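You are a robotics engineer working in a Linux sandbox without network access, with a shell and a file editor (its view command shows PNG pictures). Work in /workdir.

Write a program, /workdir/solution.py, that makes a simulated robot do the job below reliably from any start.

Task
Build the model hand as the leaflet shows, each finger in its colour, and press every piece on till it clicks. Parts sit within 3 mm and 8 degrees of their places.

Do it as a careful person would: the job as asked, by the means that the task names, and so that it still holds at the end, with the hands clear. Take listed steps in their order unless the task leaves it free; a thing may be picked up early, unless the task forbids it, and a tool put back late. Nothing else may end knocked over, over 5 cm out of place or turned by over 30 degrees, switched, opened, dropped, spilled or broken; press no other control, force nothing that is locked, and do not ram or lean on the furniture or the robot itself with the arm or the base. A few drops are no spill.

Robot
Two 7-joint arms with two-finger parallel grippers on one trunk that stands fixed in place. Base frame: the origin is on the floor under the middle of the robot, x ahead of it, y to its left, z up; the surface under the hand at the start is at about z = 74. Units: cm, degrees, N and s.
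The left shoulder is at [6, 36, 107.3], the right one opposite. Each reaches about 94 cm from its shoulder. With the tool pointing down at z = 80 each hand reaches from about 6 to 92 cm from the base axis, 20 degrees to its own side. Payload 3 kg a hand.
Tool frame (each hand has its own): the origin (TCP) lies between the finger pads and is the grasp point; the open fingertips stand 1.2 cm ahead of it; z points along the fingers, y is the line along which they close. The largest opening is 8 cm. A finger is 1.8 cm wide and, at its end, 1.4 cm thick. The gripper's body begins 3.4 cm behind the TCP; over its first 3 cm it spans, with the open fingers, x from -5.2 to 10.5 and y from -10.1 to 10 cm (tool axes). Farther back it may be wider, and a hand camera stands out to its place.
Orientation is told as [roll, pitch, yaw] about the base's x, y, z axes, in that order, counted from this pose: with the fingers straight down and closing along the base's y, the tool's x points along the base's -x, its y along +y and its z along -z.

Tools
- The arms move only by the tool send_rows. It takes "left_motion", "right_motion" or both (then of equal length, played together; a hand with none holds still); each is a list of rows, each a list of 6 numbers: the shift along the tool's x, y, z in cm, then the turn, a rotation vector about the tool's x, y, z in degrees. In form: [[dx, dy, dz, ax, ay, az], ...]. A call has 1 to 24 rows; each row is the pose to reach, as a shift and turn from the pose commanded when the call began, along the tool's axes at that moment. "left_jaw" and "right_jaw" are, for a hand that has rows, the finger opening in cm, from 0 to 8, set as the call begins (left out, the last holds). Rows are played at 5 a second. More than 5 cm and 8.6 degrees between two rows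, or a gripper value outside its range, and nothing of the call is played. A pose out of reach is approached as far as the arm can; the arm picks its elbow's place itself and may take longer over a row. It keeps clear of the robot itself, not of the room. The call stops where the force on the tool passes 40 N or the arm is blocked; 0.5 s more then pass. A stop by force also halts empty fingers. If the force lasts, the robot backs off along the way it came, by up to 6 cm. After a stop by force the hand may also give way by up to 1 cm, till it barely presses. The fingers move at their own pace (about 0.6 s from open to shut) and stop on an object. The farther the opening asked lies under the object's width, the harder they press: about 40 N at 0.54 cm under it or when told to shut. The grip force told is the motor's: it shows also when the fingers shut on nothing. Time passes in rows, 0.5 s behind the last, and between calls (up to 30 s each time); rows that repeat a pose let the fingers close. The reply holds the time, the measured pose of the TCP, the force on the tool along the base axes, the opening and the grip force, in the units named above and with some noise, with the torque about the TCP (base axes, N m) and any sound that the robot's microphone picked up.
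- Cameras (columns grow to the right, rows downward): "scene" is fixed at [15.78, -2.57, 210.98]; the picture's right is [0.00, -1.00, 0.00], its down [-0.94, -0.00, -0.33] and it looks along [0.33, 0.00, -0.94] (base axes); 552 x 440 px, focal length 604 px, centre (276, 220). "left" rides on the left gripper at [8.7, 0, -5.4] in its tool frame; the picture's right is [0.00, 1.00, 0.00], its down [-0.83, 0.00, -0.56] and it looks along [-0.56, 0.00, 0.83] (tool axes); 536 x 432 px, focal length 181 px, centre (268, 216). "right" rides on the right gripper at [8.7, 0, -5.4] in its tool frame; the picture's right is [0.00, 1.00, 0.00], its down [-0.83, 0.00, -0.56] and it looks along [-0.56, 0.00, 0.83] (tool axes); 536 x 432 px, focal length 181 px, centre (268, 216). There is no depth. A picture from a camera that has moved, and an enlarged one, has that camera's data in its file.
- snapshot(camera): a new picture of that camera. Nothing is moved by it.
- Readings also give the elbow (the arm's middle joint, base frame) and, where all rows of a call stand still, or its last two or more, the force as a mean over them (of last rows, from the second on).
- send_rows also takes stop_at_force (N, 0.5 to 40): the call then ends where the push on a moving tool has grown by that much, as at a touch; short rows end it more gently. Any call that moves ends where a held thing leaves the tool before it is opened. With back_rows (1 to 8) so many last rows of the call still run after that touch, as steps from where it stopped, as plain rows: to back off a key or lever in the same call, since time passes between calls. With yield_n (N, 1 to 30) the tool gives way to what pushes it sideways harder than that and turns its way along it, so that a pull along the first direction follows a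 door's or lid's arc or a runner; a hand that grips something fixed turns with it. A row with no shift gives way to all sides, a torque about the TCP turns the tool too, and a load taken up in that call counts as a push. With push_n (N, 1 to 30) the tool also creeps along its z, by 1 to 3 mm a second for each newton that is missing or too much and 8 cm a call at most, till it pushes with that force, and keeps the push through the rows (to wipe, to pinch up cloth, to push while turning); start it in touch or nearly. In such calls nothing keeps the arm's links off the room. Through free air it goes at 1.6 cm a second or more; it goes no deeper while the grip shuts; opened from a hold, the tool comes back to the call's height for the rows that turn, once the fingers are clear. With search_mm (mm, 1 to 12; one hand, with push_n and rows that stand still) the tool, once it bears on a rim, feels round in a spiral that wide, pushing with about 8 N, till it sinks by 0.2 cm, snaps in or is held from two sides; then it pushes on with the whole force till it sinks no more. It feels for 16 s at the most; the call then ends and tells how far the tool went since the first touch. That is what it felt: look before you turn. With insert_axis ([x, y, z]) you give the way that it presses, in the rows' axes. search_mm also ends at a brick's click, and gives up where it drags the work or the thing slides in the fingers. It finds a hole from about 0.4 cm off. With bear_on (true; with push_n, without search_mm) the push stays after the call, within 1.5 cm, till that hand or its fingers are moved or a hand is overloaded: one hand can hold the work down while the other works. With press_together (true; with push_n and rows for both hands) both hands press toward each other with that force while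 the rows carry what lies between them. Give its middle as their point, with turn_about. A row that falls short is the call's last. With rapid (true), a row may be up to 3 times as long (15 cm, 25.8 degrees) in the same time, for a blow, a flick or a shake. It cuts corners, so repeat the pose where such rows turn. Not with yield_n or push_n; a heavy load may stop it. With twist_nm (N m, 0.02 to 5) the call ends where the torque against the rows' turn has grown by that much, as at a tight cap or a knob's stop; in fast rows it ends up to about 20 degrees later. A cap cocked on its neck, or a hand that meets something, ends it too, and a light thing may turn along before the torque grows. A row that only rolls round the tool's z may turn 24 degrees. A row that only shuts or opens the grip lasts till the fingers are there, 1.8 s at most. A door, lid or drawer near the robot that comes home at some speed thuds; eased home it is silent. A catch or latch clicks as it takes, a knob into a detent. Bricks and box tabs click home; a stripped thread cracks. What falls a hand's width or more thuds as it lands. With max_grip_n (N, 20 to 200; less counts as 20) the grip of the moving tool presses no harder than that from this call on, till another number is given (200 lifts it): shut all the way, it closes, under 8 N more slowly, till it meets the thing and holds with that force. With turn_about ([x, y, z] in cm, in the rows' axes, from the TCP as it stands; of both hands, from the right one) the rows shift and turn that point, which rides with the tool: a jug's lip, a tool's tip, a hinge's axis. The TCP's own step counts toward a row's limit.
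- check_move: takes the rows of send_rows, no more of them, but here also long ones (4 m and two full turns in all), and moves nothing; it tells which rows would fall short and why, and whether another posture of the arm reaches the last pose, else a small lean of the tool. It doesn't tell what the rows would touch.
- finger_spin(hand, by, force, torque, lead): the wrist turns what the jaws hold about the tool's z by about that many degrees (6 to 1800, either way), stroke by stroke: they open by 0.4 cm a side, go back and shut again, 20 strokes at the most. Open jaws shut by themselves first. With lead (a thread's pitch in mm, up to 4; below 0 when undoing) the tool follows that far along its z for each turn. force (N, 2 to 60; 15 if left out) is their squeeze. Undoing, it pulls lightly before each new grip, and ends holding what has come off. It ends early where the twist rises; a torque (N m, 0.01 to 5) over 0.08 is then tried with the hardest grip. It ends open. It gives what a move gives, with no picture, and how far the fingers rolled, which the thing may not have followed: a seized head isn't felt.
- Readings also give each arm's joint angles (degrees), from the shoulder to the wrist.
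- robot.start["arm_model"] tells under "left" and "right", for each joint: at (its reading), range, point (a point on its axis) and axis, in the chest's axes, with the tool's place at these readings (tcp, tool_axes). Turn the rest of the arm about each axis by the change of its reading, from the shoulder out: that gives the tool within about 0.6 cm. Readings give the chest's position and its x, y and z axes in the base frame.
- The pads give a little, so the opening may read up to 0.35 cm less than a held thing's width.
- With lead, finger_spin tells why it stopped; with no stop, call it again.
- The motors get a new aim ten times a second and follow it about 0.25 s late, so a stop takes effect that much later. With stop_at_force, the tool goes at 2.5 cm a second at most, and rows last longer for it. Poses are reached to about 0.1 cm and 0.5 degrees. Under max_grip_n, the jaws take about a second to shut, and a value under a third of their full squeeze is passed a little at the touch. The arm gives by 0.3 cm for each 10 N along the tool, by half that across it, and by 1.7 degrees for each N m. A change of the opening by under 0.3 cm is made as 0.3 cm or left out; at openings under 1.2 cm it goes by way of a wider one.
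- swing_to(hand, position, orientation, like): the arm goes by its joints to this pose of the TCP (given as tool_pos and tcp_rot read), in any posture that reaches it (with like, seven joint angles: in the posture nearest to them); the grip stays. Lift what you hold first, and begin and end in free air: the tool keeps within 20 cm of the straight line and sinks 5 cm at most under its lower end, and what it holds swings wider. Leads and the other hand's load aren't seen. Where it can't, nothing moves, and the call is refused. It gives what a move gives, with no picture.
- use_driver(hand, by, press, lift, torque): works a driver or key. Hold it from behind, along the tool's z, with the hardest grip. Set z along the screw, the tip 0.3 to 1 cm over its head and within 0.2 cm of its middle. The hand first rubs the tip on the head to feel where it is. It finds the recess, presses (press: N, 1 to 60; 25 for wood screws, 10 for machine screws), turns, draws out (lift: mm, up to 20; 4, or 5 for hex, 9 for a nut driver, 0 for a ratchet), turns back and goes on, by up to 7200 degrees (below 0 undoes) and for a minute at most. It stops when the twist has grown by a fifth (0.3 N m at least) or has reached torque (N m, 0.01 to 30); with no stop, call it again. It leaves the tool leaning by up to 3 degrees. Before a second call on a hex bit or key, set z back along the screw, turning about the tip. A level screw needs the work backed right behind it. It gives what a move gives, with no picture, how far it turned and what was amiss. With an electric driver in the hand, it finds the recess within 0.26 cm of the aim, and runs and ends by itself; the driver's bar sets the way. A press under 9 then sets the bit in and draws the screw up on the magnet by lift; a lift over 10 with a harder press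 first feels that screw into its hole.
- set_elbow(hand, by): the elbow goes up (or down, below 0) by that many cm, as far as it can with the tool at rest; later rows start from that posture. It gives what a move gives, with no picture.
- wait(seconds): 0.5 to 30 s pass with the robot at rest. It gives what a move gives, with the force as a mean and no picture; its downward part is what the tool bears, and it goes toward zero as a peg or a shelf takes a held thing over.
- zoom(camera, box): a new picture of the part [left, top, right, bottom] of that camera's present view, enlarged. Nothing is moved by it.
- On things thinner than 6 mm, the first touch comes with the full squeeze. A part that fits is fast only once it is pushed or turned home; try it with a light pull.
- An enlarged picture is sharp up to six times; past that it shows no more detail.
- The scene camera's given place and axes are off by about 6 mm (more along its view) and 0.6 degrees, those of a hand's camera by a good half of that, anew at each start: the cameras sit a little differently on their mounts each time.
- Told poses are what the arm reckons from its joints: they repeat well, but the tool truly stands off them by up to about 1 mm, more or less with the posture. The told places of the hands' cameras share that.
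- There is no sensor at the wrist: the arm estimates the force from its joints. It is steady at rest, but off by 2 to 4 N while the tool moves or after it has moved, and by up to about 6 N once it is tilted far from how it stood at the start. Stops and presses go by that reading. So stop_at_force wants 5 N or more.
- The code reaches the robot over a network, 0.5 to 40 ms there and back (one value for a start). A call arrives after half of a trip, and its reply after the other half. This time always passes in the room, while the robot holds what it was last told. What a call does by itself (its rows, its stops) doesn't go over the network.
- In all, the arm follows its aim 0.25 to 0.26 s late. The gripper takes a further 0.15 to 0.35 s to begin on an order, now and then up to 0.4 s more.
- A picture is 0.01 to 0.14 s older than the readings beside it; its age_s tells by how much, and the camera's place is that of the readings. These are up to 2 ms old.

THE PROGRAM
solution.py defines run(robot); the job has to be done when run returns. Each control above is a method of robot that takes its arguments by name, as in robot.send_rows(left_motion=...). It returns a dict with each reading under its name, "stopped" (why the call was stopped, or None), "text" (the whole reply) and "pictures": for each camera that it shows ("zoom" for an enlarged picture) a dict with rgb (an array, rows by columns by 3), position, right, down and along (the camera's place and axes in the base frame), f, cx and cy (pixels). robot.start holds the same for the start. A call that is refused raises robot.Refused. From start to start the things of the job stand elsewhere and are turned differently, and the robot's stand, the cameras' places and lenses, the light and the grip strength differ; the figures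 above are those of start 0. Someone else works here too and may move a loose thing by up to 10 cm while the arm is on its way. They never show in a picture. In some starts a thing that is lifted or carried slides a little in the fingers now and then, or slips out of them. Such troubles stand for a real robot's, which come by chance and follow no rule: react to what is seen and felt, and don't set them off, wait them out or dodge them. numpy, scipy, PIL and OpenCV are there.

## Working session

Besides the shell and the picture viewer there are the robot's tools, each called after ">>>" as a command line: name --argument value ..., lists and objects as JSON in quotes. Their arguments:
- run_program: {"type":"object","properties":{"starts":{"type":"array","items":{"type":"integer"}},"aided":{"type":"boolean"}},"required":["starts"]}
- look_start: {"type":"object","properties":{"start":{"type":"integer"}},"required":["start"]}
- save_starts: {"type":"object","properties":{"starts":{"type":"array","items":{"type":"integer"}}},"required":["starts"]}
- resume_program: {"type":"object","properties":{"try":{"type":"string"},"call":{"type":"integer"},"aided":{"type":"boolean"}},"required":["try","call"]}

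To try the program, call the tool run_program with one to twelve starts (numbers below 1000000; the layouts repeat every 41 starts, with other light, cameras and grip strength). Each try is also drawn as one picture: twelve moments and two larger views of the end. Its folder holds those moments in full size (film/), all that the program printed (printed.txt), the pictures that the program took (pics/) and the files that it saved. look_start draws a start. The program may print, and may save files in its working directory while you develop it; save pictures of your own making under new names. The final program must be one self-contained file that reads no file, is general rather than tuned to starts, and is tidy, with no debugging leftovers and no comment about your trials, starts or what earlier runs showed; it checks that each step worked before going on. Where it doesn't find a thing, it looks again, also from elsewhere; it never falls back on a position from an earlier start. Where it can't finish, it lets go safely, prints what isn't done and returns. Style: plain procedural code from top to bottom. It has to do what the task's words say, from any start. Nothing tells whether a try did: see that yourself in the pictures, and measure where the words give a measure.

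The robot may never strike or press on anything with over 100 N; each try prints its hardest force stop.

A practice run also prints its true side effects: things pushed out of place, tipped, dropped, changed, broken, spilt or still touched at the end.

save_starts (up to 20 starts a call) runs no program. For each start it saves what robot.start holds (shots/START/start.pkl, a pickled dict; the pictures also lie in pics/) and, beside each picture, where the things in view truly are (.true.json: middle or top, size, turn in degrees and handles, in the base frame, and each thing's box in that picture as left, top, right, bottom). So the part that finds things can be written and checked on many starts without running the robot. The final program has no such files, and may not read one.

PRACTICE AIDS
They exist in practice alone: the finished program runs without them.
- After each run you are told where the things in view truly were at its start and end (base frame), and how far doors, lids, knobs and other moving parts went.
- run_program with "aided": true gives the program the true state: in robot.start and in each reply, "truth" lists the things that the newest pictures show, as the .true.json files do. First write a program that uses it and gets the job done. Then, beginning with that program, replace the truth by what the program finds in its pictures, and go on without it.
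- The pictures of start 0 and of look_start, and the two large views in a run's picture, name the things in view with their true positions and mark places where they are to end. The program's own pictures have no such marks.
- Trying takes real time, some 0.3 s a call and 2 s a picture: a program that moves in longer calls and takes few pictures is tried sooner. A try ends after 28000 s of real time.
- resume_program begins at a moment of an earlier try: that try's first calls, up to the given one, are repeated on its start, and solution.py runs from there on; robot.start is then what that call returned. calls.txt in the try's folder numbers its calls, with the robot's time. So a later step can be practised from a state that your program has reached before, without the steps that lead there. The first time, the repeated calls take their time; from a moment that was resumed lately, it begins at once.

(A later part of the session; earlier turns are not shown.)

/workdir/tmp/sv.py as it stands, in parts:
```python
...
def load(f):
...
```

```bash
cd /workdir; cat dev/p2_see.py | sed -n 1,212p
```

```text
# ---------------------------------------------------------------- pictures

# Colour sectors about the table's own colour: from, to (degrees) and the least saturation.
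HUES = {'red': (-22, 45, 0.45), 'orange': (-69, -22, 0.58), 'yellow': (-110, -69, 0.58),
        'green': (-200, -110, 0.40), 'blue': (80, 160, 0.48)}
BLUR = 1.0
COOL = np.array([-0.45, 0.89], np.float32)


def project(view, points):
    """Pixel places and depths of points."""
    p = (points - view['eye']) @ view['axes'].T
    depth = np.maximum(p[..., 2], 0.5)
    return view['centre'] + view['f'] * p[..., :2] / depth[..., None], depth


def on_level(view, pixels, z):
    """Where the rays through these pixels meet the level z."""
    pixels = np.asarray(pixels, float)
    rays = np.concatenate([(pixels - view['centre']) / view['f'], np.ones_like(pixels[..., :1])], -1) @ view['axes']
    return view['eye'] + rays * (z - view['eye'][2]) / np.minimum(rays[..., 2:], -0.02)


def sample(image, pixels, outside=0):
    pixels = np.asarray(pixels, np.float32)
    return cv2.remap(image, pixels[..., 0], pixels[..., 1], cv2.INTER_LINEAR, borderValue=outside)


def silhouette(view, parts):
    mask = np.zeros(view['light'].shape, np.uint8)
    for part in parts:
        corners = np.clip(project(view, part)[0], -3e4, 3e4) * 16
        cv2.fillConvexPoly(mask, cv2.convexHull(corners.astype(np.int32)), 1, shift=4)
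    return mask


def tool_of(picture):
    """The pose of the tool whose camera took this picture."""
    told = shift(*picture['position'])
    told[:3, :3] = np.c_[picture['right'], picture['down'], picture['along']]
    return told @ np.linalg.inv(MOUNT)


def make_view(picture, gap, camera, hiding=()):
    """A hand camera's picture: its corrected place, its colours against the table's,
    and what the gripper and these parts leave open."""
    tool = tool_of(picture)
    lens = tool @ camera['mount']
    colour = np.log(cv2.GaussianBlur(picture['rgb'].astype(np.float32), (0, 0), 0.8) + 6)
    view = {'tool': tool, 'eye': lens[:3, 3], 'axes': lens[:3, :3].T, 'f': picture['f'],
            'centre': np.array([picture['cx'], picture['cy']]) - 0.5, 'light': colour.mean(2),
            'chroma': colour[..., [0, 2]] - colour[..., [1]] - camera['table'], 'scores': {}}
    view['rgb'] = picture['rgb']  # dbg
    gripper = silhouette(view, placed(tool, finger_shape(gap) + GRIPPER_BODY[:1]) + list(hiding))
    view['open'] = (cv2.distanceTransform(1 - gripper, cv2.DIST_L2, 3) > view['f'] / 200).astype(np.float32)
    return view


def hide(views, parts):
    """Marks what these parts cover in the views as telling nothing."""
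    for view in views:
        clear = cv2.distanceTransform(1 - silhouette(view, parts), cv2.DIST_L2, 3) > view['f'] / 40
        view['open'] = view['open'] * clear
        view['scores'] = {}


def against_table(view):
    """Per pixel: its whiteness, and its coolness and brightness over the table round it, which sun and shade tint."""
    both = np.dstack([view['chroma'] @ COOL, view['light']])
    few = both[::8, ::8]
    plain = ((np.linalg.norm(view['chroma'], axis=2) < 0.24) & (view['open'] > 0))[::8, ::8]
    usual = np.median(few[plain], 0) if plain.sum() > 50 else np.array([0, np.median(few[..., 1])], np.float32)
    white = (both - usual) @ np.array([1, 0.25], np.float32)
    plain &= abs(white[::8, ::8]) < 0.1
    half = max(6, int(13 / 8 * view['f'] / max(15, view['eye'][2] - TABLE)))
    ground = np.zeros((9, 11, 2), np.float32)
    for i, j in np.ndindex(9, 11):
        window = np.s_[max(0, 6 * i + 3 - half):6 * i + 3 + half, max(0, 6 * j + 3 - half):6 * j + 3 + half]
        ground[i, j] = np.median(few[window][plain[window]], 0) if plain[window].sum() > 10 else usual
    return white, *np.moveaxis(both - cv2.resize(ground, both.shape[1::-1]), 2, 0)


def colour_scores(view, colour):
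    """Per pixel: how much it has this colour (above 0 if it has), and whether it tells anything (0 or 1)."""
    scores = view['scores']
    if colour in HUES and colour not in scores:
        red, blue = view['chroma'][..., 0], view['chroma'][..., 1]
        first, last, least = HUES[colour]
        inside = (np.degrees(np.arctan2(blue, red)) - first) % 360 < last - first
        scores[colour] = np.where(inside, np.clip((np.hypot(red, blue) - least) / 0.2, -1, 1), -1), view['open']
    elif colour == 'any':
        scores.setdefault(colour, (np.dstack([view['light'], 1.5 * view['chroma']]) / np.float32(0.15), view['open']))
    elif colour not in scores:
        coloured = np.max([colour_scores(view, hue)[0] for hue in HUES], 0) > 0
        white, cool, light = against_table(view)
        grey = (cool - 0.1 * np.clip(light, -1.2, 0.5) - 0.1) / 0.05
        wood = (-cool - 0.12 * np.clip(light, -0.4, 0.6) - 0.15) / 0.08
        white = (white - 0.07) / 0.04
        for key, score, covered in (('grey', grey, coloured), ('white', white, coloured),
                                    ('wood', wood, coloured | (grey > 1))):
            known = view['open'] * (1 - cv2.dilate(covered.astype(np.uint8), np.ones((5, 5))))
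            scores[key] = np.clip(score, -2, 6 if key == 'grey' else 1), known
    return scores[colour]


def outline(view, parts, count=160):
    """Points along the silhouette of these parts, with their outward directions in the picture."""
    starts, ends = [], []
    for part in parts:
        hull = part[cv2.convexHull(project(view, part)[0].astype(np.float32), returnPoints=False)[:, 0]]
        starts.append(hull)
        ends.append(np.roll(hull, -1, 0))
    starts, ends = np.vstack(starts), np.vstack(ends)
    runs = project(view, ends)[0] - project(view, starts)[0]
    lengths = np.linalg.norm(runs, axis=1) + 1e-9
    total = np.cumsum(lengths)
    along = np.arange(0.3, total[-1], max(1.5, total[-1] / count / len(parts) ** 0.5))
    i = np.searchsorted(total, along)
    points = ends[i] + (starts[i] - ends[i]) * ((total[i] - along) / lengths[i])[:, None]
    normals = runs[i][:, ::-1] * (1, -1) / lengths[i][:, None]
    if len(parts) > 1 and len(points):
        free = sample(silhouette(view, parts), [project(view, points)[0] + 2 * normals])[0] == 0
        points, normals = points[free], normals[free]
    return points, normals


def edge_offsets(view, colour, pixels, normals, reach):
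    """How far along each normal the colour ends, or for 'any' changes (pixels); how clearly; and whether it shows."""
    step = max(0.5, reach / 24)
    width = int(round(max(2.5, 0.2 * reach) / step))
    count = int(round(reach / step)) + width
    offsets = step * np.arange(-count, count + 1)
    lines = pixels[:, None] + offsets[:, None] * normals[:, None]
    score, known = (sample(image, lines) for image in colour_scores(view, colour))
    drop = -ndimage.correlate1d(score, np.sign(np.arange(-width, width + 1)) / width, axis=1)
    drop = np.linalg.norm(drop, axis=2) if colour == 'any' else drop
    known = ndimage.minimum_filter1d(known, 2 * width + 1, axis=1) > 0.5
    peaks = known & (drop >= ndimage.maximum_filter1d(drop, 3, axis=1)) & (abs(offsets) <= reach)
    rows = np.arange(len(pixels))
    best = np.clip(np.argmax(peaks * np.minimum(drop, 4) * np.exp(-(offsets / reach) ** 2), 1), 1, 2 * count - 1)
    before, at, after = (drop[rows, best + k] for k in (-1, 0, 1))
    fine = np.clip((after - before) / np.maximum(2 * (2 * at - before - after), 1e-6), -0.5, 0.5)
    return offsets[best] + step * fine, np.clip(1.5 * at - 0.5, 0, 1) * peaks[rows, best], known[:, count]


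def filling(T, shapes, views):
    """How far the shapes are filled with their colour in these views, from -1 to 1."""
    good = shown = 0.0
    for colour, parts in shapes.items():
        for view in views:
            mask = cv2.erode(silhouette(view, placed(T, parts)), np.ones((3, 3))) > 0
            score, known = colour_scores(view, colour)
            good += (np.clip(2 * score[mask], -1, 1) * known[mask]).sum()
            shown += known[mask].sum()
    return good / max(shown, 10.0)


def fit(T, shapes, views, spread, reaches=(0.8, 0.5, 0.3, 0.2, 0.1, 0.1)):
    """Moves the pose T till the outlines of shapes {colour: parts} lie on the edges in the views.

    spread is how far T may be off: cm along and degrees about the base's axes. Each view may
    also be off sideways a little, the more the farther away, and blur may move all its edges in
    or out. Gives the fit's quality (0 to 1) and the pose.
    """
    middle = np.vstack([part for parts in shapes.values() for part in parts]).mean(0)
    play = [0.03 + 0.008 * max(0, np.linalg.norm(view['eye'] - apply(T, middle)) - 10) for view in views]
    prior = np.r_[spread[:3], np.radians(spread[3:]), np.ravel([(side, side, BLUR) for side in play])] ** -2.0
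    gone = np.zeros(len(prior))
    eased = views
    for reach in reaches:
        centre = apply(T, middle)
        normal, pull = np.diag(prior), -prior * gone
        met, shown = 0.0, 1e-9
        for k, view in enumerate(eased):
            for colour, parts in shapes.items():
                points, normals = outline(view, placed(T, parts))
                if len(points) < 4:
                    continue
                pixels, depth = project(view, points)
                pixel = depth.mean() / view['f']
                offsets, sure, known = edge_offsets(view, colour, pixels, normals, max(3.0, reach / pixel))
                errors = (offsets - gone[8 + 3 * k]) * depth / view['f']
                slant = (normals * (pixels - view['centre'])).sum(1) / view['f']
                push = normals @ view['axes'][:2] - slant[:, None] * view['axes'][2]
                J = np.zeros((len(points), len(prior)))
                J[:, :6] = np.c_[push, np.cross(points - centre, push)]
                J[:, 6 + 3 * k:9 + 3 * k] = np.c_[normals, depth / view['f']]
                weight = sure / (1 + (errors / max(0.4 * reach, pixel)) ** 2) * 40 / max(40, len(points))
                weight /= (0.015 + pixel + 0.1 * reach) ** 2
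                normal += J.T @ (J * weight[:, None])
                pull += J.T @ (errors * weight)
                met += np.mean(sure * known * np.exp(-(errors / max(0.5 * reach, 0.05 + pixel)) ** 2)) / pixel
                shown += (0.7 * known.mean() + 0.3) / pixel
        step = np.linalg.solve(normal, pull)
        gone += step
        T = shift(*(centre + step[:3])) @ turn(*np.degrees(step[3:6])) @ shift(*-centre) @ T
        slips = gone[6:].reshape(-1, 3)[:, :2]
        eased = [dict(view, eye=view['eye'] - slip @ view['axes'][:2]) for view, slip in zip(views, slips)]
    return met / shown * (1 if 'any' in shapes else np.clip(0.4 + filling(T, shapes, eased), 0, 1)), T


def true_mount(view):
    """Where the camera sits on the gripper, from its view of the open pads; None if they don't show clearly."""
    pads = {'pad': [PAD, PAD * (1, -1, 1)]}
    light = view['light']
    dark = np.percentile(light[silhouette(view, placed(view['tool'], pads['pad'])) > 0], 20)
    score = np.clip(((dark + np.median(light)) / 2 + 0.1 - light) / 0.2, -1, 1).astype(np.float32)
    view['scores']['pad'] = score, np.ones_like(score)
    quality, seen = fit(view['tool'], pads, [view], [1, 1, 1, 0.4, 0.4, 0.4], (1.0, 0.8, 0.5, 0.3, 0.2, 0.1, 0.1))
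    return np.linalg.inv(seen) @ view['tool'] @ MOUNT if quality > 0.4 else None
```

```bash
cd /workdir; cat dev/p3_find.py; cat dev/lib.py
```

```text
# ---------------------------------------------------------------- finding things

CELL = 0.25
CORNER = np.array([10.0, -75.0])
GRID = CORNER + CELL * np.dstack(np.mgrid[:420, :600])
ON_TABLE = [1.5, 1.5, 0.01, 0.01, 0.01, 10]


def looks(name):
    """The parts of a thing that show its outline, by their colour."""
    if name in PIECES:
        return {name[0]: SHAPES[name]}
    if name == 'palm':
        return {'grey': SHAPES[name]}
    return {'wood': SHAPES[name] if name == 'rack' else SHAPES[name][:1]}


def middle(name, T):
    return apply(T, PALM_MIDDLE if name == 'palm' else (0, 0, PIECES[name][1] / 2 if name in PIECES else 2))


def showing(views, point, size):
    """The sharpest views of a thing of this size at this point; two from one place only if the first cuts it off."""
    chosen, whole = [], []
    for view in sorted(views, key=lambda v: np.linalg.norm(point - v['eye']) / v['f']):
        pixel, depth = project(view, point)
        room = min(*pixel, *(np.array(view['light'].shape[::-1]) - pixel)) * depth / view['f']
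        if room > -size / 4 and depth > 3 and all(np.linalg.norm(view['eye'] - eye) > 0.5 for eye in whole):
            chosen.append(view)
            whole += [view['eye']] * int(room > size / 2)
    return chosen[:4]


def colour_map(views, colour, z):
    """From above, at the level z: the middle one of the scores that the views give, 0 where none tells."""
    points = np.dstack([GRID, np.full(GRID.shape[:2], z)])
    maps = []
    for view in views:
        score, known = (sample(image, project(view, points)[0]) for image in colour_scores(view, colour))
        maps.append(np.where(known > 0.9, score, np.inf))
    maps = np.sort(maps, 0)
    told = np.isfinite(maps).sum(0)
    return np.where(told > 0, np.take_along_axis(maps, np.maximum(told[None] - 1, 0) // 2, 0)[0], 0).astype(np.float32)


def best_rectangle(scores, length, width, angles):
    """The pose on the table of the rectangle that has the best scores inside and the worst round it."""
    small = cv2.resize(np.clip(scores, -1, 1), None, fx=0.5, fy=0.5, interpolation=cv2.INTER_AREA)
    x, y = 2 * CELL * np.mgrid[-50:51, -50:51]
    found = []
    for angle in angles:
        c, s = np.cos(np.radians(angle)), np.sin(np.radians(angle))
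        beyond = np.maximum(abs(x * c + y * s) - length / 2, abs(y * c - x * s) - width / 2)
        fits = cv2.filter2D(small, -1, ((beyond < 0) - 0.6 * ((beyond > 0) & (beyond < 1.5))).astype(np.float32))
        i, j = np.unravel_index(np.argmax(fits), fits.shape)
        found.append((fits[i, j], angle, *GRID[2 * i, 2 * j]))
    _, angle, x, y = max(found)
    return shift(x, y, TABLE) @ turn(z=angle)


def footprint(parts, margin=0.0):
    mask = np.zeros(GRID.shape[:2], np.uint8)
    for part in parts:
        corners = (part[:, 1::-1] - CORNER[::-1]) / CELL * 16
        cv2.fillConvexPoly(mask, cv2.convexHull(corners.astype(np.int32)), 1, shift=4)
    return cv2.distanceTransform(1 - mask, cv2.DIST_L2, 3) <= margin / CELL


def table_edge(view, start, way):
    """How far from start the table goes along this way: to the first step in brightness or colour."""
    steps = np.arange(0, 30, 0.25)
    points = start + steps[:, None, None] * np.array(way) + np.arange(-7, 7, 0.5)[:, None] * np.cross(way, (0, 0, 1))
    pixels = project(view, points)[0]
    strip = np.median(np.dstack([sample(view['light'], pixels), 2 * sample(view['chroma'], pixels)]), 1)
    change = np.linalg.norm(strip[4:] - strip[:-4], axis=1) > 0.25
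    return steps[np.argmax(change) + 3] if change.any() else steps[-1]


def open_table(edges, leaflet):
    """The cells of the table, without those behind the leaflet."""
    inside = (GRID[..., 0] > edges['near']) & (GRID[..., 1] < edges['left']) & (GRID[..., 1] > edges['right'])
    return inside & ~footprint(placed(leaflet, [box(0.3, 60, -21.5, 21.5, 0, 0)]))


def best_fit(name, guesses, views, spread, reaches):
    """Fits a thing roughly from each guess and finely from the best three; gives (quality, pose)."""
    rough = sorted((fit(T, looks(name), views[:2], spread, reaches) for T in guesses), key=lambda found: -found[0])
    return max((fit(T, looks(name), views, spread) for _, T in rough[:3]), key=rating)


def share_out(fits, least):
    """From fits {(spot, name): (quality, pose)}, each name's pose such that all go best with a spot of their own."""
    spots, names = (list(dict.fromkeys(key[k] for key in fits)) for k in (0, 1))
    gains = np.array([[max(0, fits[spot, name][0] - least) for name in names] for spot in spots])
    gains = gains.reshape(len(spots), len(names))
    log('share', [fits[spots[i], names[j]][0] for i, j in zip(*linear_sum_assignment(-gains))])  # dbg
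    return {names[j]: fits[spots[i], names[j]][1] for i, j in zip(*linear_sum_assignment(-gains)) if gains[i, j] > 0}


def find_leaflet(views):
    """The leaflet's pose: where its rim is white in these views and the ground just outside is not."""
    inside, outside = (np.array([(-out, y, max(0, -out)) for y in range(-20, 21)]
                                + [(0.53 * z, side * (21 + out), z) for side in (-1, 1) for z in range(1, 24)])
                       for out in (-0.6, 0.6))
    places = np.mgrid[62:100:0.5, -20:24:0.5, TABLE:TABLE + 1].reshape(3, -1, 1).transpose(1, 2, 0)
    found = []
    for yaw in range(-20, 21, 2):
        gain = sum(sign * sample(np.clip(colour_scores(view, 'white')[0], -1, 1),
                                 project(view, places + apply(turn(z=yaw), rim))[0], -1)
                   for view in views for sign, rim in ((1, inside), (-1, outside))).sum(1)
        found.append((gain.max(), yaw, *places[gain.argmax(), 0]))
    _, yaw, x, y, z = max(found)
    return shift(x, y, z) @ turn(z=yaw)


def right_way_round(stand, views):
    """The stand's pose or that turned by half a turn, whichever has the lettering at -y."""
    x, y = np.mgrid[-3.5:3.5:0.1, 2.9:4.4:0.1]
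    marks = {-1: [], 1: []}
    for view in showing(views, stand[:3, 3], 12):
        clear = view['open'] * (1 - cv2.dilate(silhouette(view, placed(stand, STUMP)), np.ones((9, 9))))
        for side in marks:
            pixels = project(view, apply(stand, np.dstack([x, side * y, 0 * x + 2])))[0]
            light, seen = sample(view['light'], pixels), sample(clear, pixels) > 0.9
            if seen.mean() > 0.5:
                marks[side].append(np.median(abs(light[3:] - light[:-3])[seen[3:] & seen[:-3]]))
    front, back = (max(marks[side], default=0.03) for side in (-1, 1))
    log('s', [10 * front, 10 * back])  # dbg
    return stand if front >= back else stand @ turn(z=180)


def find_wooden(views, free):
    """The poses of the boards, the stand and the rack."""
    names = ('long board', 'short board', 'stand', 'rack')
    wood = np.where(free, colour_map(views, 'wood', TABLE + 1.2), -1)
    untried, fits = wood.copy(), {}
    for spot, size in enumerate(names):
        rough = best_rectangle(untried, *np.ptp(SHAPES[size][0], axis=0)[:2], range(0, 180, 5))
        seen = showing(views, rough[:3, 3], 18)
        near = np.where(footprint(placed(rough, SHAPES[size][:1]), 3), untried, -1)
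        for name in names:
            T = best_rectangle(near, *np.ptp(SHAPES[name][0], axis=0)[:2], range(0, 180, 5))
            fits[spot, name] = fit(T, looks(name), seen, ON_TABLE, (1.5, 1.2, 0.8, 0.5, 0.3, 0.2)) if seen else (0, T)
        best = max(names, key=lambda name: fits[spot, name][0])
        untried[footprint(placed(fits[spot, best][1], SHAPES[best][:1]), 0.7)] = -1
    return share_out(fits, 0.25)


def find_palm(views, free, floor):
    """The palm's pose, lying on either face or upright on a grey patch within the free cells, or None."""
    grey = colour_map(views, 'grey', TABLE + 2.5)
    spots, found = [], [(0.4, None)]
    for least in (0, 2, 3.5):
        labels, count = ndimage.label(ndimage.binary_opening((grey > least) & free, np.ones((5, 5))))
        for patch in (GRID[labels == k + 1] for k in range(count)):
            spot = patch.mean(0)
            if 8 < len(patch) * CELL ** 2 < 200 and all(np.linalg.norm(spot - other) > 1.5 for other in spots):
                spots.append(spot)
    for spot in spots:
        seen = showing(views, np.r_[spot, TABLE + 2], 14)
        guesses = [shift(*spot, TABLE + z) @ turn(z=yaw) @ turn(x=tilt) @ shift(*-PALM_MIDDLE)
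                   for z, tilt in ((1.4, 90), (1.4, -90), (4.8, 0)) for yaw in range(0, 360, 30)]
        if seen:
            found.append(best_fit('palm', guesses, seen, [2, 2, 0.7, 8, 8, 25], (2, 1.5, 1, 0.7, 0.5)))
    log('palm', [round(f[0], 2) for f in found[1:]])  # dbg
    pose = max(found, key=rating)[1]
    return None if pose is None else grounded('palm', pose, floor, views)


def heights_at(heights, points):
    i, j = np.moveaxis(np.rint((points[..., :2] - CORNER) / CELL).astype(int), -1, 0)
    return heights[np.clip(i, 0, heights.shape[0] - 1), np.clip(j, 0, heights.shape[1] - 1)]


def main_axis(points):
    return np.linalg.eigh(np.cov(points.T))[1][:, -1]


def patches(views, colour, floor):
    """The patches of this colour on the things whose heights floor gives, each as points on a level."""
    found = []
    for view in sorted(views, key=lambda v: (v['eye'][2] - TABLE) / v['f']):
        score, known = colour_scores(view, colour)
        count, labels = cv2.connectedComponents(((score > 0) & (known > 0) & ~view['taken']).astype(np.uint8))
        for k in range(1, count):
            pixels = np.argwhere(labels == k)[:, ::-1]
            levels = TABLE + np.array([0.9, 1.9, 2.9])
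            points = np.array([on_level(view, pixels.mean(0), z) for z in levels])
            area = len(pixels) * (project(view, points[0])[1] / view['f']) ** 2
            if len(pixels) < 6 or not 1.2 < area < 60 or heights_at(floor, points[0]) > TABLE + 15:
                continue
            votes = [np.mean([np.prod([sample(image, [[project(other, point)[0]]])
                                       for image in colour_scores(other, colour)])
                              for other in showing(views, point, 0) or [view]]) for point in points]
            votes -= 0.2 * abs(levels - 0.9 - heights_at(floor, points))
            patch = on_level(view, pixels, levels[np.argmax(votes)])
            if max(votes) > 0 and all(np.linalg.norm((patch.mean(0) - other.mean(0))[:2]) > 1.3 for other in found):
                found.append(patch)
    return found


def fit_piece(name, patch, views, floor):
    """The best pose for this piece on a patch: lying either way round, leaning, or standing on the floor there."""
    centre = shift(z=-PIECES[name][1] / 2 - (0.15 if PIECES[name][2] else 0))
    ways = [turn(z=heading(main_axis(patch)) + extra) @ turn(y=90) for extra in (0, 180, 60, 120, 240, 300)]
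    guesses = [shift(*patch.mean(0)) @ way @ centre for way in ways + [np.eye(4)]]
    quality, T = best_fit(name, guesses, views, [1, 1, 0.5, 15, 15, 30], (1.0, 0.7, 0.4, 0.2))
    if abs(T[2, 2]) < 0.9:
        return quality, T
    ground = np.median(heights_at(floor, apply(T, CLOUDS[name])))
    return fit(shift(*middle(name, T)[:2], ground), looks(name), views, ON_TABLE)


def fit_patch(names, patch, views, floor):
    """For each piece its best fit to a patch or, as this may be of two that touch, to one of its halves."""
    fits = {name: fit_piece(name, patch, views, floor) for name in names}
    if max(quality for quality, _ in fits.values()) < 0.75:
        for name, half in itertools.product(names, np.array_split(patch[np.argsort(patch @ main_axis(patch))], 2)):
            fits[name] = max(fits[name], fit_piece(name, half, views, floor), key=rating)
    return fits


def find_pieces(views, names, floor, near=None):
    """The poses of those of these pieces that show; with near, only round that point."""
    found = {}
    for colour in dict.fromkeys(name[0] for name in names):
        left, count = [name for name in names if name[0] == colour], None
        for view in views:
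            view['taken'] = np.zeros(view['light'].shape, bool)
        while left and len(found) != count:
            fits, count = {}, len(found)
            for spot, patch in enumerate(patches(views, colour, floor)):
                seen = showing(views, patch.mean(0), 5)
                if seen and (near is None or np.linalg.norm((patch.mean(0) - near)[:2]) < 3):
                    fits.update({(spot, name): best for name, best in fit_patch(left, patch, seen, floor).items()})
            for name, T in share_out(fits, 0.45).items():
                if all(np.linalg.norm(middle(name, T) - middle(*other)) > 1.3 for other in found.items()):
                    found[name] = grounded(name, T, floor, views)
                    left.remove(name)
                    for view in views:
                        covered = silhouette(view, placed(T, SHAPES[name]))
                        view['taken'] |= ndimage.binary_dilation(covered, iterations=3)
    return found


def grounded(name, T, floor, views):
    """A part's measured pose, never below the table.
    Where it lies about flat on even ground, it is laid exactly so and fitted again."""
    centre = middle(name, T)
    if name == 'palm':
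        half, up, lean, play = 1.2, T[:3, 1] * np.sign(T[2, 1]), 4.5, 0.35
    else:
        half, up, lean, play = 0.97 * PIECES[name][0], unit((0, 0, 1) - T[2, 2] * T[:3, 2] + 1e-9), 10, 0.7
    under = heights_at(floor, apply(T, CLOUDS[name]))
    ground = np.median(under)
    even = np.mean(abs(under - ground) < 0.2) > 0.7
    if even and up[2] > np.cos(np.radians(lean)) and abs(centre[2] - half - ground) < play:
        flat = shift(*centre[:2], ground + half) @ turning(up, (0, 0, 1)) @ shift(*-centre) @ T
        return fit(flat, looks(name), showing(views, centre, 5), ON_TABLE)[1]
    return raised(T, max(0, TABLE - lowest(T, SHAPES[name])))


def height_map(things):
    """The height of the highest thing over each cell."""
    heights = np.full(GRID.shape[:2], TABLE, np.float32)
    for name, T in things.items():
        for part in placed(T, SHAPES[name]):
            low, high = ((edge[:2] - CORNER) / CELL for edge in (part.min(0), part.max(0)))
            window = tuple(slice(max(0, int(a)), max(0, int(b) + 2)) for a, b in zip(low, high))
            faces = ConvexHull(part).equations
            level = GRID[window] @ faces[:, :2].T + faces[:, 3] - 0.1
            up = faces[:, 2] > 0.02
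            top = np.min(-level[..., up] / faces[up, 2], -1)
            inside = (level + top[..., None] * faces[:, 2]).max(-1) < 0.02
            heights[window] = np.where(inside, np.maximum(heights[window], top - 0.1), heights[window])
    return heights
import glob,pickle,sys,time,json,os
def log(*a): LOG.append(a)
LOG=[]
src=''.join(open(f).read() for f in sorted(glob.glob(os.environ.get('SRC','/workdir/dev')+'/p[0-9]_*.py')))
exec(compile(src,'sol','exec'),globals())
np.set_printoptions(precision=2,suppress=True,linewidth=170)
def rd_pose(S_,h):
    T=np.eye(4); T[:3,:3]=Rotation.from_euler('xyz',S_[h+'_tcp_rot'],degrees=True).as_matrix(); T=T@DOWN; T[:3,3]=S_[h+'_tool_pos']; return T
def tname(n):
    w=n.split(); return {'wrist':'stand','printed':'palm'}.get(w[0]) or (w[0],'knuckle' if w[1]=='knuckle' else 'tip' if w[2]=='tip' else 'middle')
def true_piece(t):
    n=tname(t['name']); L=PIECES[n][1]+(PEG if PIECES[n][2] else 0)
    return shift(*t['centre'])@turn(z=t['yaw']-90)@turn(y=t['tilt'])@shift(z=-L/2)
def draw(view,rgb,items,col=(255,0,255)):
    im=np.ascontiguousarray(rgb[:,:,::-1]).copy()
    for parts in items:
        P,_=outline(view,parts,600)
        if len(P):
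            for u in project(view,P)[0]:
                if abs(u).max()<2000: cv2.circle(im,(int(round(u[0])),int(round(u[1]))),0,col,-1)
    return im
def mont(ims,cols,out='tmp/a.png',sc=1):
    ims=[cv2.resize(i,None,fx=sc,fy=sc,interpolation=cv2.INTER_AREA) if sc!=1 else i for i in ims]
    while len(ims)%cols: ims.append(ims[0]*0)
    cv2.imwrite('/workdir/'+out,np.vstack([np.hstack(ims[i:i+cols]) for i in range(0,len(ims),cols)]))
def survey_views(s):
    D=pickle.load(open(f'/workdir/runs/014_start{s}/survey.pkl','rb')); cams={}; views=[]
    for h,S_,ps in D['views']:
        if h not in cams:
            v=make_view(ps[0],8,{'mount':MOUNT,'table':np.zeros(2,np.float32)})
            cams[h]={'mount':true_mount(v),'table':np.median(v['chroma'][140:250,130:400].reshape(-1,2),0)}
        for p in ps:
            v=make_view(p,8,cams[h]); v['rgb']=p['rgb']; views.append(v)
    return D,cams,views
def rectify(v,T,xr,yr,s):
    X,Y=np.meshgrid(np.arange(xr[0]*s,xr[1]*s)/s,np.arange(yr[1]*s,yr[0]*s,-1)/s)
    im=sample(np.ascontiguousarray(v['rgb'][:,:,::-1]),project(v,apply(T,np.dstack([X,Y,0*X])))[0])
    for x in range(int(np.ceil(xr[0])),int(xr[1])+1):
        for y in range(int(np.ceil(yr[0])),int(yr[1])+1):
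            cv2.circle(im,(int((x-xr[0])*s),int((yr[1]-y)*s)),1 if x%5==0 and y%5==0 else 0,(255,255,0),-1)
    return im
def report(things,truth):
    """errors against the truth list"""
    out=[];worst=0
    for n,t in truth.items():
        k=tname(n)
        if k not in things: out.append(f'MISSING {k}'); continue
        T=things[k]
        if k=='stand': e=T[:2,3]-t['centre'][:2]; out.append('stand %s %.1f'%(e,wrap(heading(T[:,0])-t['yaw'])))
        elif k=='palm': e=apply(T,(-1.7,0,4.75))-t['centre']; out.append('palm %s yaw %.1f tilt %.1f/%d'%(e,wrap(heading(T[:,0])-t['yaw']),np.degrees(np.arccos(T[2,2])),t['tilt']))
        else:
            L=PIECES[k][1]+(PEG if PIECES[k][2] else 0); e=apply(T,(0,0,L/2))-t['centre']; a=np.degrees(np.arccos(np.clip(T[:3,2]@true_piece(t)[:3,2],-1,1)))
            if np.linalg.norm(e)>0.55 or a>10: out.append('%s %s %s a%.0f t%d/%d'%(*k,e,a,np.degrees(np.arccos(T[2,2])),t['tilt']))
    return ' | '.join(out)

def offline_job(s):
    th,edges=pickle.load(open(f'/workdir/tmp/things{s}.pkl','rb')); S_=pickle.load(open(f'/workdir/shots/{s}/start.pkl','rb'))

    job={'things':th,'edges':edges,'built':[],'failed':[]}
    for h in SIDE: job[h]={'side':SIDE[h],'shoulder':np.array(S_['chest position'])+(6,36*SIDE[h],0),'tool':tool_pose((42,34*SIDE[h],115),0),'load':None,'grip':None,'gap':1.7}
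    return job
def short(n): return n if isinstance(n,str) else n[0][0]+n[1][0]
def describe(T):
    """yaw, pitch of a tool pose"""
    yaw=heading(T[:3,1])-90; f=apply(turn(z=yaw),(1,0,0)); return int(round(wrap(yaw))),int(round(np.degrees(np.arctan2(T[:3,2]@f,-T[2,2]))))
def kept(path):
    small,rest_,truth=pickle.load(open(path if path.startswith('/') else '/workdir/runs/'+path,'rb')); views=[]
    for v in small:
        rgb=cv2.imdecode(v['rgb'],1); colour=np.log(cv2.GaussianBlur(rgb.astype(np.float32),(0,0),0.8)+6)
        views.append(dict(v,rgb=rgb,open=cv2.imdecode(v['open'],0).astype(np.float32),light=colour.mean(2),chroma=colour[...,[0,2]]-colour[...,[1]]-v['table'],scores={}))
    return views,rest_,truth
def over(v,*items):
    """items: (parts, bgr)"""
    im=v['rgb']
    for parts,col in items: im=draw(v,im,[parts],col)[:,:,::-1]
    return np.ascontiguousarray(im[:,:,::-1])
```

```bash
cd /workdir; ls -t tmp/*.txt | head -5; f=$(ls -t tmp/*.txt | head -1); grep -h drag $f | cut -c1-260; grep -l " drag " runs/04[1-4]*/log.txt; grep -h "left the tool" runs/*/log.txt | cut -c1-400 | tail -5; python - <<'E'
import pickle,glob,numpy as np
np.set_printoptions(precision=1,suppress=True,linewidth=200)
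P=[]
for f in glob.glob('/workdir/shots/*/start.pkl'):
    s=pickle.load(open(f,'rb')); P.append(np.r_[s['left_tool_pos'],s['left_tcp_rot'],s['right_tool_pos'],s['right_tcp_rot'],s['chest position']])
P=np.array(P); print(len(P)); print(P.min(0)); print(np.median(P,0)); print(P.max(0)); print(np.sort(P[:,1]-P[:,7])[[0,1,2,-3,-2,-1]]); print(np.sort(P[:,1])); print(np.sort(P[:,7]))
E
```

```text
tmp/o6.txt
tmp/all1.txt
tmp/f1.txt
tmp/i0.txt
tmp/i1.txt
3 built 15 68s | stand:site[39.  0.] | palm:drag,handover | rt:sw,aside(rt) | ok:sw,aside(ok) | yk:aside(yk) | gk:sw | om:sw | ym:sw | gm:sw,sw | bm:cost437,aside(bm) | ot:sw,aside(ot) | gt:sw | bt:sw | last check:NUDGE141,NUDGE139
12 built 15 47s | stand:site[48.  0.] | palm:drag,handover | rt:aside(rt) | ok:sw | yk:sw,sw,aside(yk) | gt:sw | bt:sw | last check:sw
21 built 15 69s | stand:site[39.  0.] | palm:drag,handover | rt:sw | yk:cost341,aside(yk) | om:aside(om) | ym:aside(ym) | gm:sw,aside(gm) | ot:sw,aside(ot) | bt:sw | last check:NUDGE141,NUDGE139
runs/041_start133/log.txt
runs/041_start150/log.txt
runs/041_start154/log.txt
runs/042_start290/log.txt
runs/042_start292/log.txt
runs/042_start298/log.txt
runs/042_start299/log.txt
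runs/042_start303/log.txt
runs/042_start306/log.txt
runs/044_start431/log.txt
runs/044_start439/log.txt
564 t757 r991 send right 24 {} [ 59.96  -9.83 101.13] off [ 2.74 24.88] 0.00 [ 20  36  -3  75  22 105 -48] (heard: thud stops so far: 1, the hardest at 40 N stopped in row 19 (right hand): the held thing left the tool; the commanded pose is now the measured one)
147 t210 r261 send left 9 {} [62.07 33.86 86.87] off [ 6.2  12.01] 0.00 [ 54  32 -50 122  22  41  84] (stopped in row 6 (left hand): the held thing left the tool; the commanded pose is now the measured one)
695 t902 r1144 send right 24 {} [ 63.35 -31.65  84.69] off [ 28.45 108.16] 0.00 [ -1  46  10  83 -13  91 -52] (stopped in row 7 (right hand): the held thing left the tool; the commanded pose is now the measured one)
769 t983 r1285 send left 22 {} [ 46.01   1.98 101.28] off [12.56 68.51] 0.00 [ 51  15 -15 106  11  86 -90] (heard: thud stopped in row 9 (left hand): the held thing left the tool; the commanded pose is now the measured one)
817 t1097 r1415 send right 24 {} [ 45.79 -12.3   88.48] off [ 4.53 32.6 ] 0.00 [ 16  11   5 136  42  53 -24] (heard: thud stopped in row 18 (right hand): the held thing left the tool; the commanded pose is now the measured one)
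64
[ 41.3  10.5  99.   -0.1  -0.1  -0.2  40.6 -32.7  98.9  -0.1  -0.2  -0.4  -0.   -0.  107.3]
[ 53.1  24.7 104.1   0.    0.    0.   55.1 -20.2 103.1   0.    0.    0.    0.    0.  107.3]
[ 65.4  46.  109.7   0.2   0.1   0.3  66.5  -4.9 109.1   0.2   0.2   0.2   0.    0.  107.3]
[32.3 34.6 36.  55.5 57.1 59.5]
[10.5 16.6 16.6 16.6 17.  17.1 17.4 18.5 18.8 19.2 19.2 19.6 19.8 19.9 20.1 20.4 20.8 20.9 21.2 21.6 21.6 21.9 22.3 22.7 22.8 22.9 23.2 23.6 23.6 24.3 24.4 24.5 24.8 25.3 25.8 25.9 26.1 26.4 27.5
 27.8 27.8 28.3 28.6 28.7 28.7 29.6 29.6 29.7 30.  30.5 31.3 31.6 32.1 33.2 33.3 33.4 33.6 33.9 35.2 35.7 36.3 38.4 40.  46. ]
[-32.7 -31.2 -30.8 -29.8 -29.8 -29.4 -29.1 -28.5 -28.4 -28.3 -27.1 -27.  -26.6 -26.5 -26.5 -25.8 -25.5 -25.4 -25.  -25.  -24.7 -24.6 -24.  -23.9 -23.8 -23.8 -23.7 -23.3 -22.5 -22.3 -21.7 -20.5 -19.9
 -19.6 -19.4 -19.  -18.8 -18.4 -18.3 -18.3 -18.1 -18.  -17.6 -17.3 -17.1 -17.1 -16.7 -16.6 -16.3 -16.  -15.6 -15.6 -15.4 -15.3 -14.4 -14.2 -12.8 -12.4 -12.2 -12.   -8.   -6.5  -5.9  -4.9]
```

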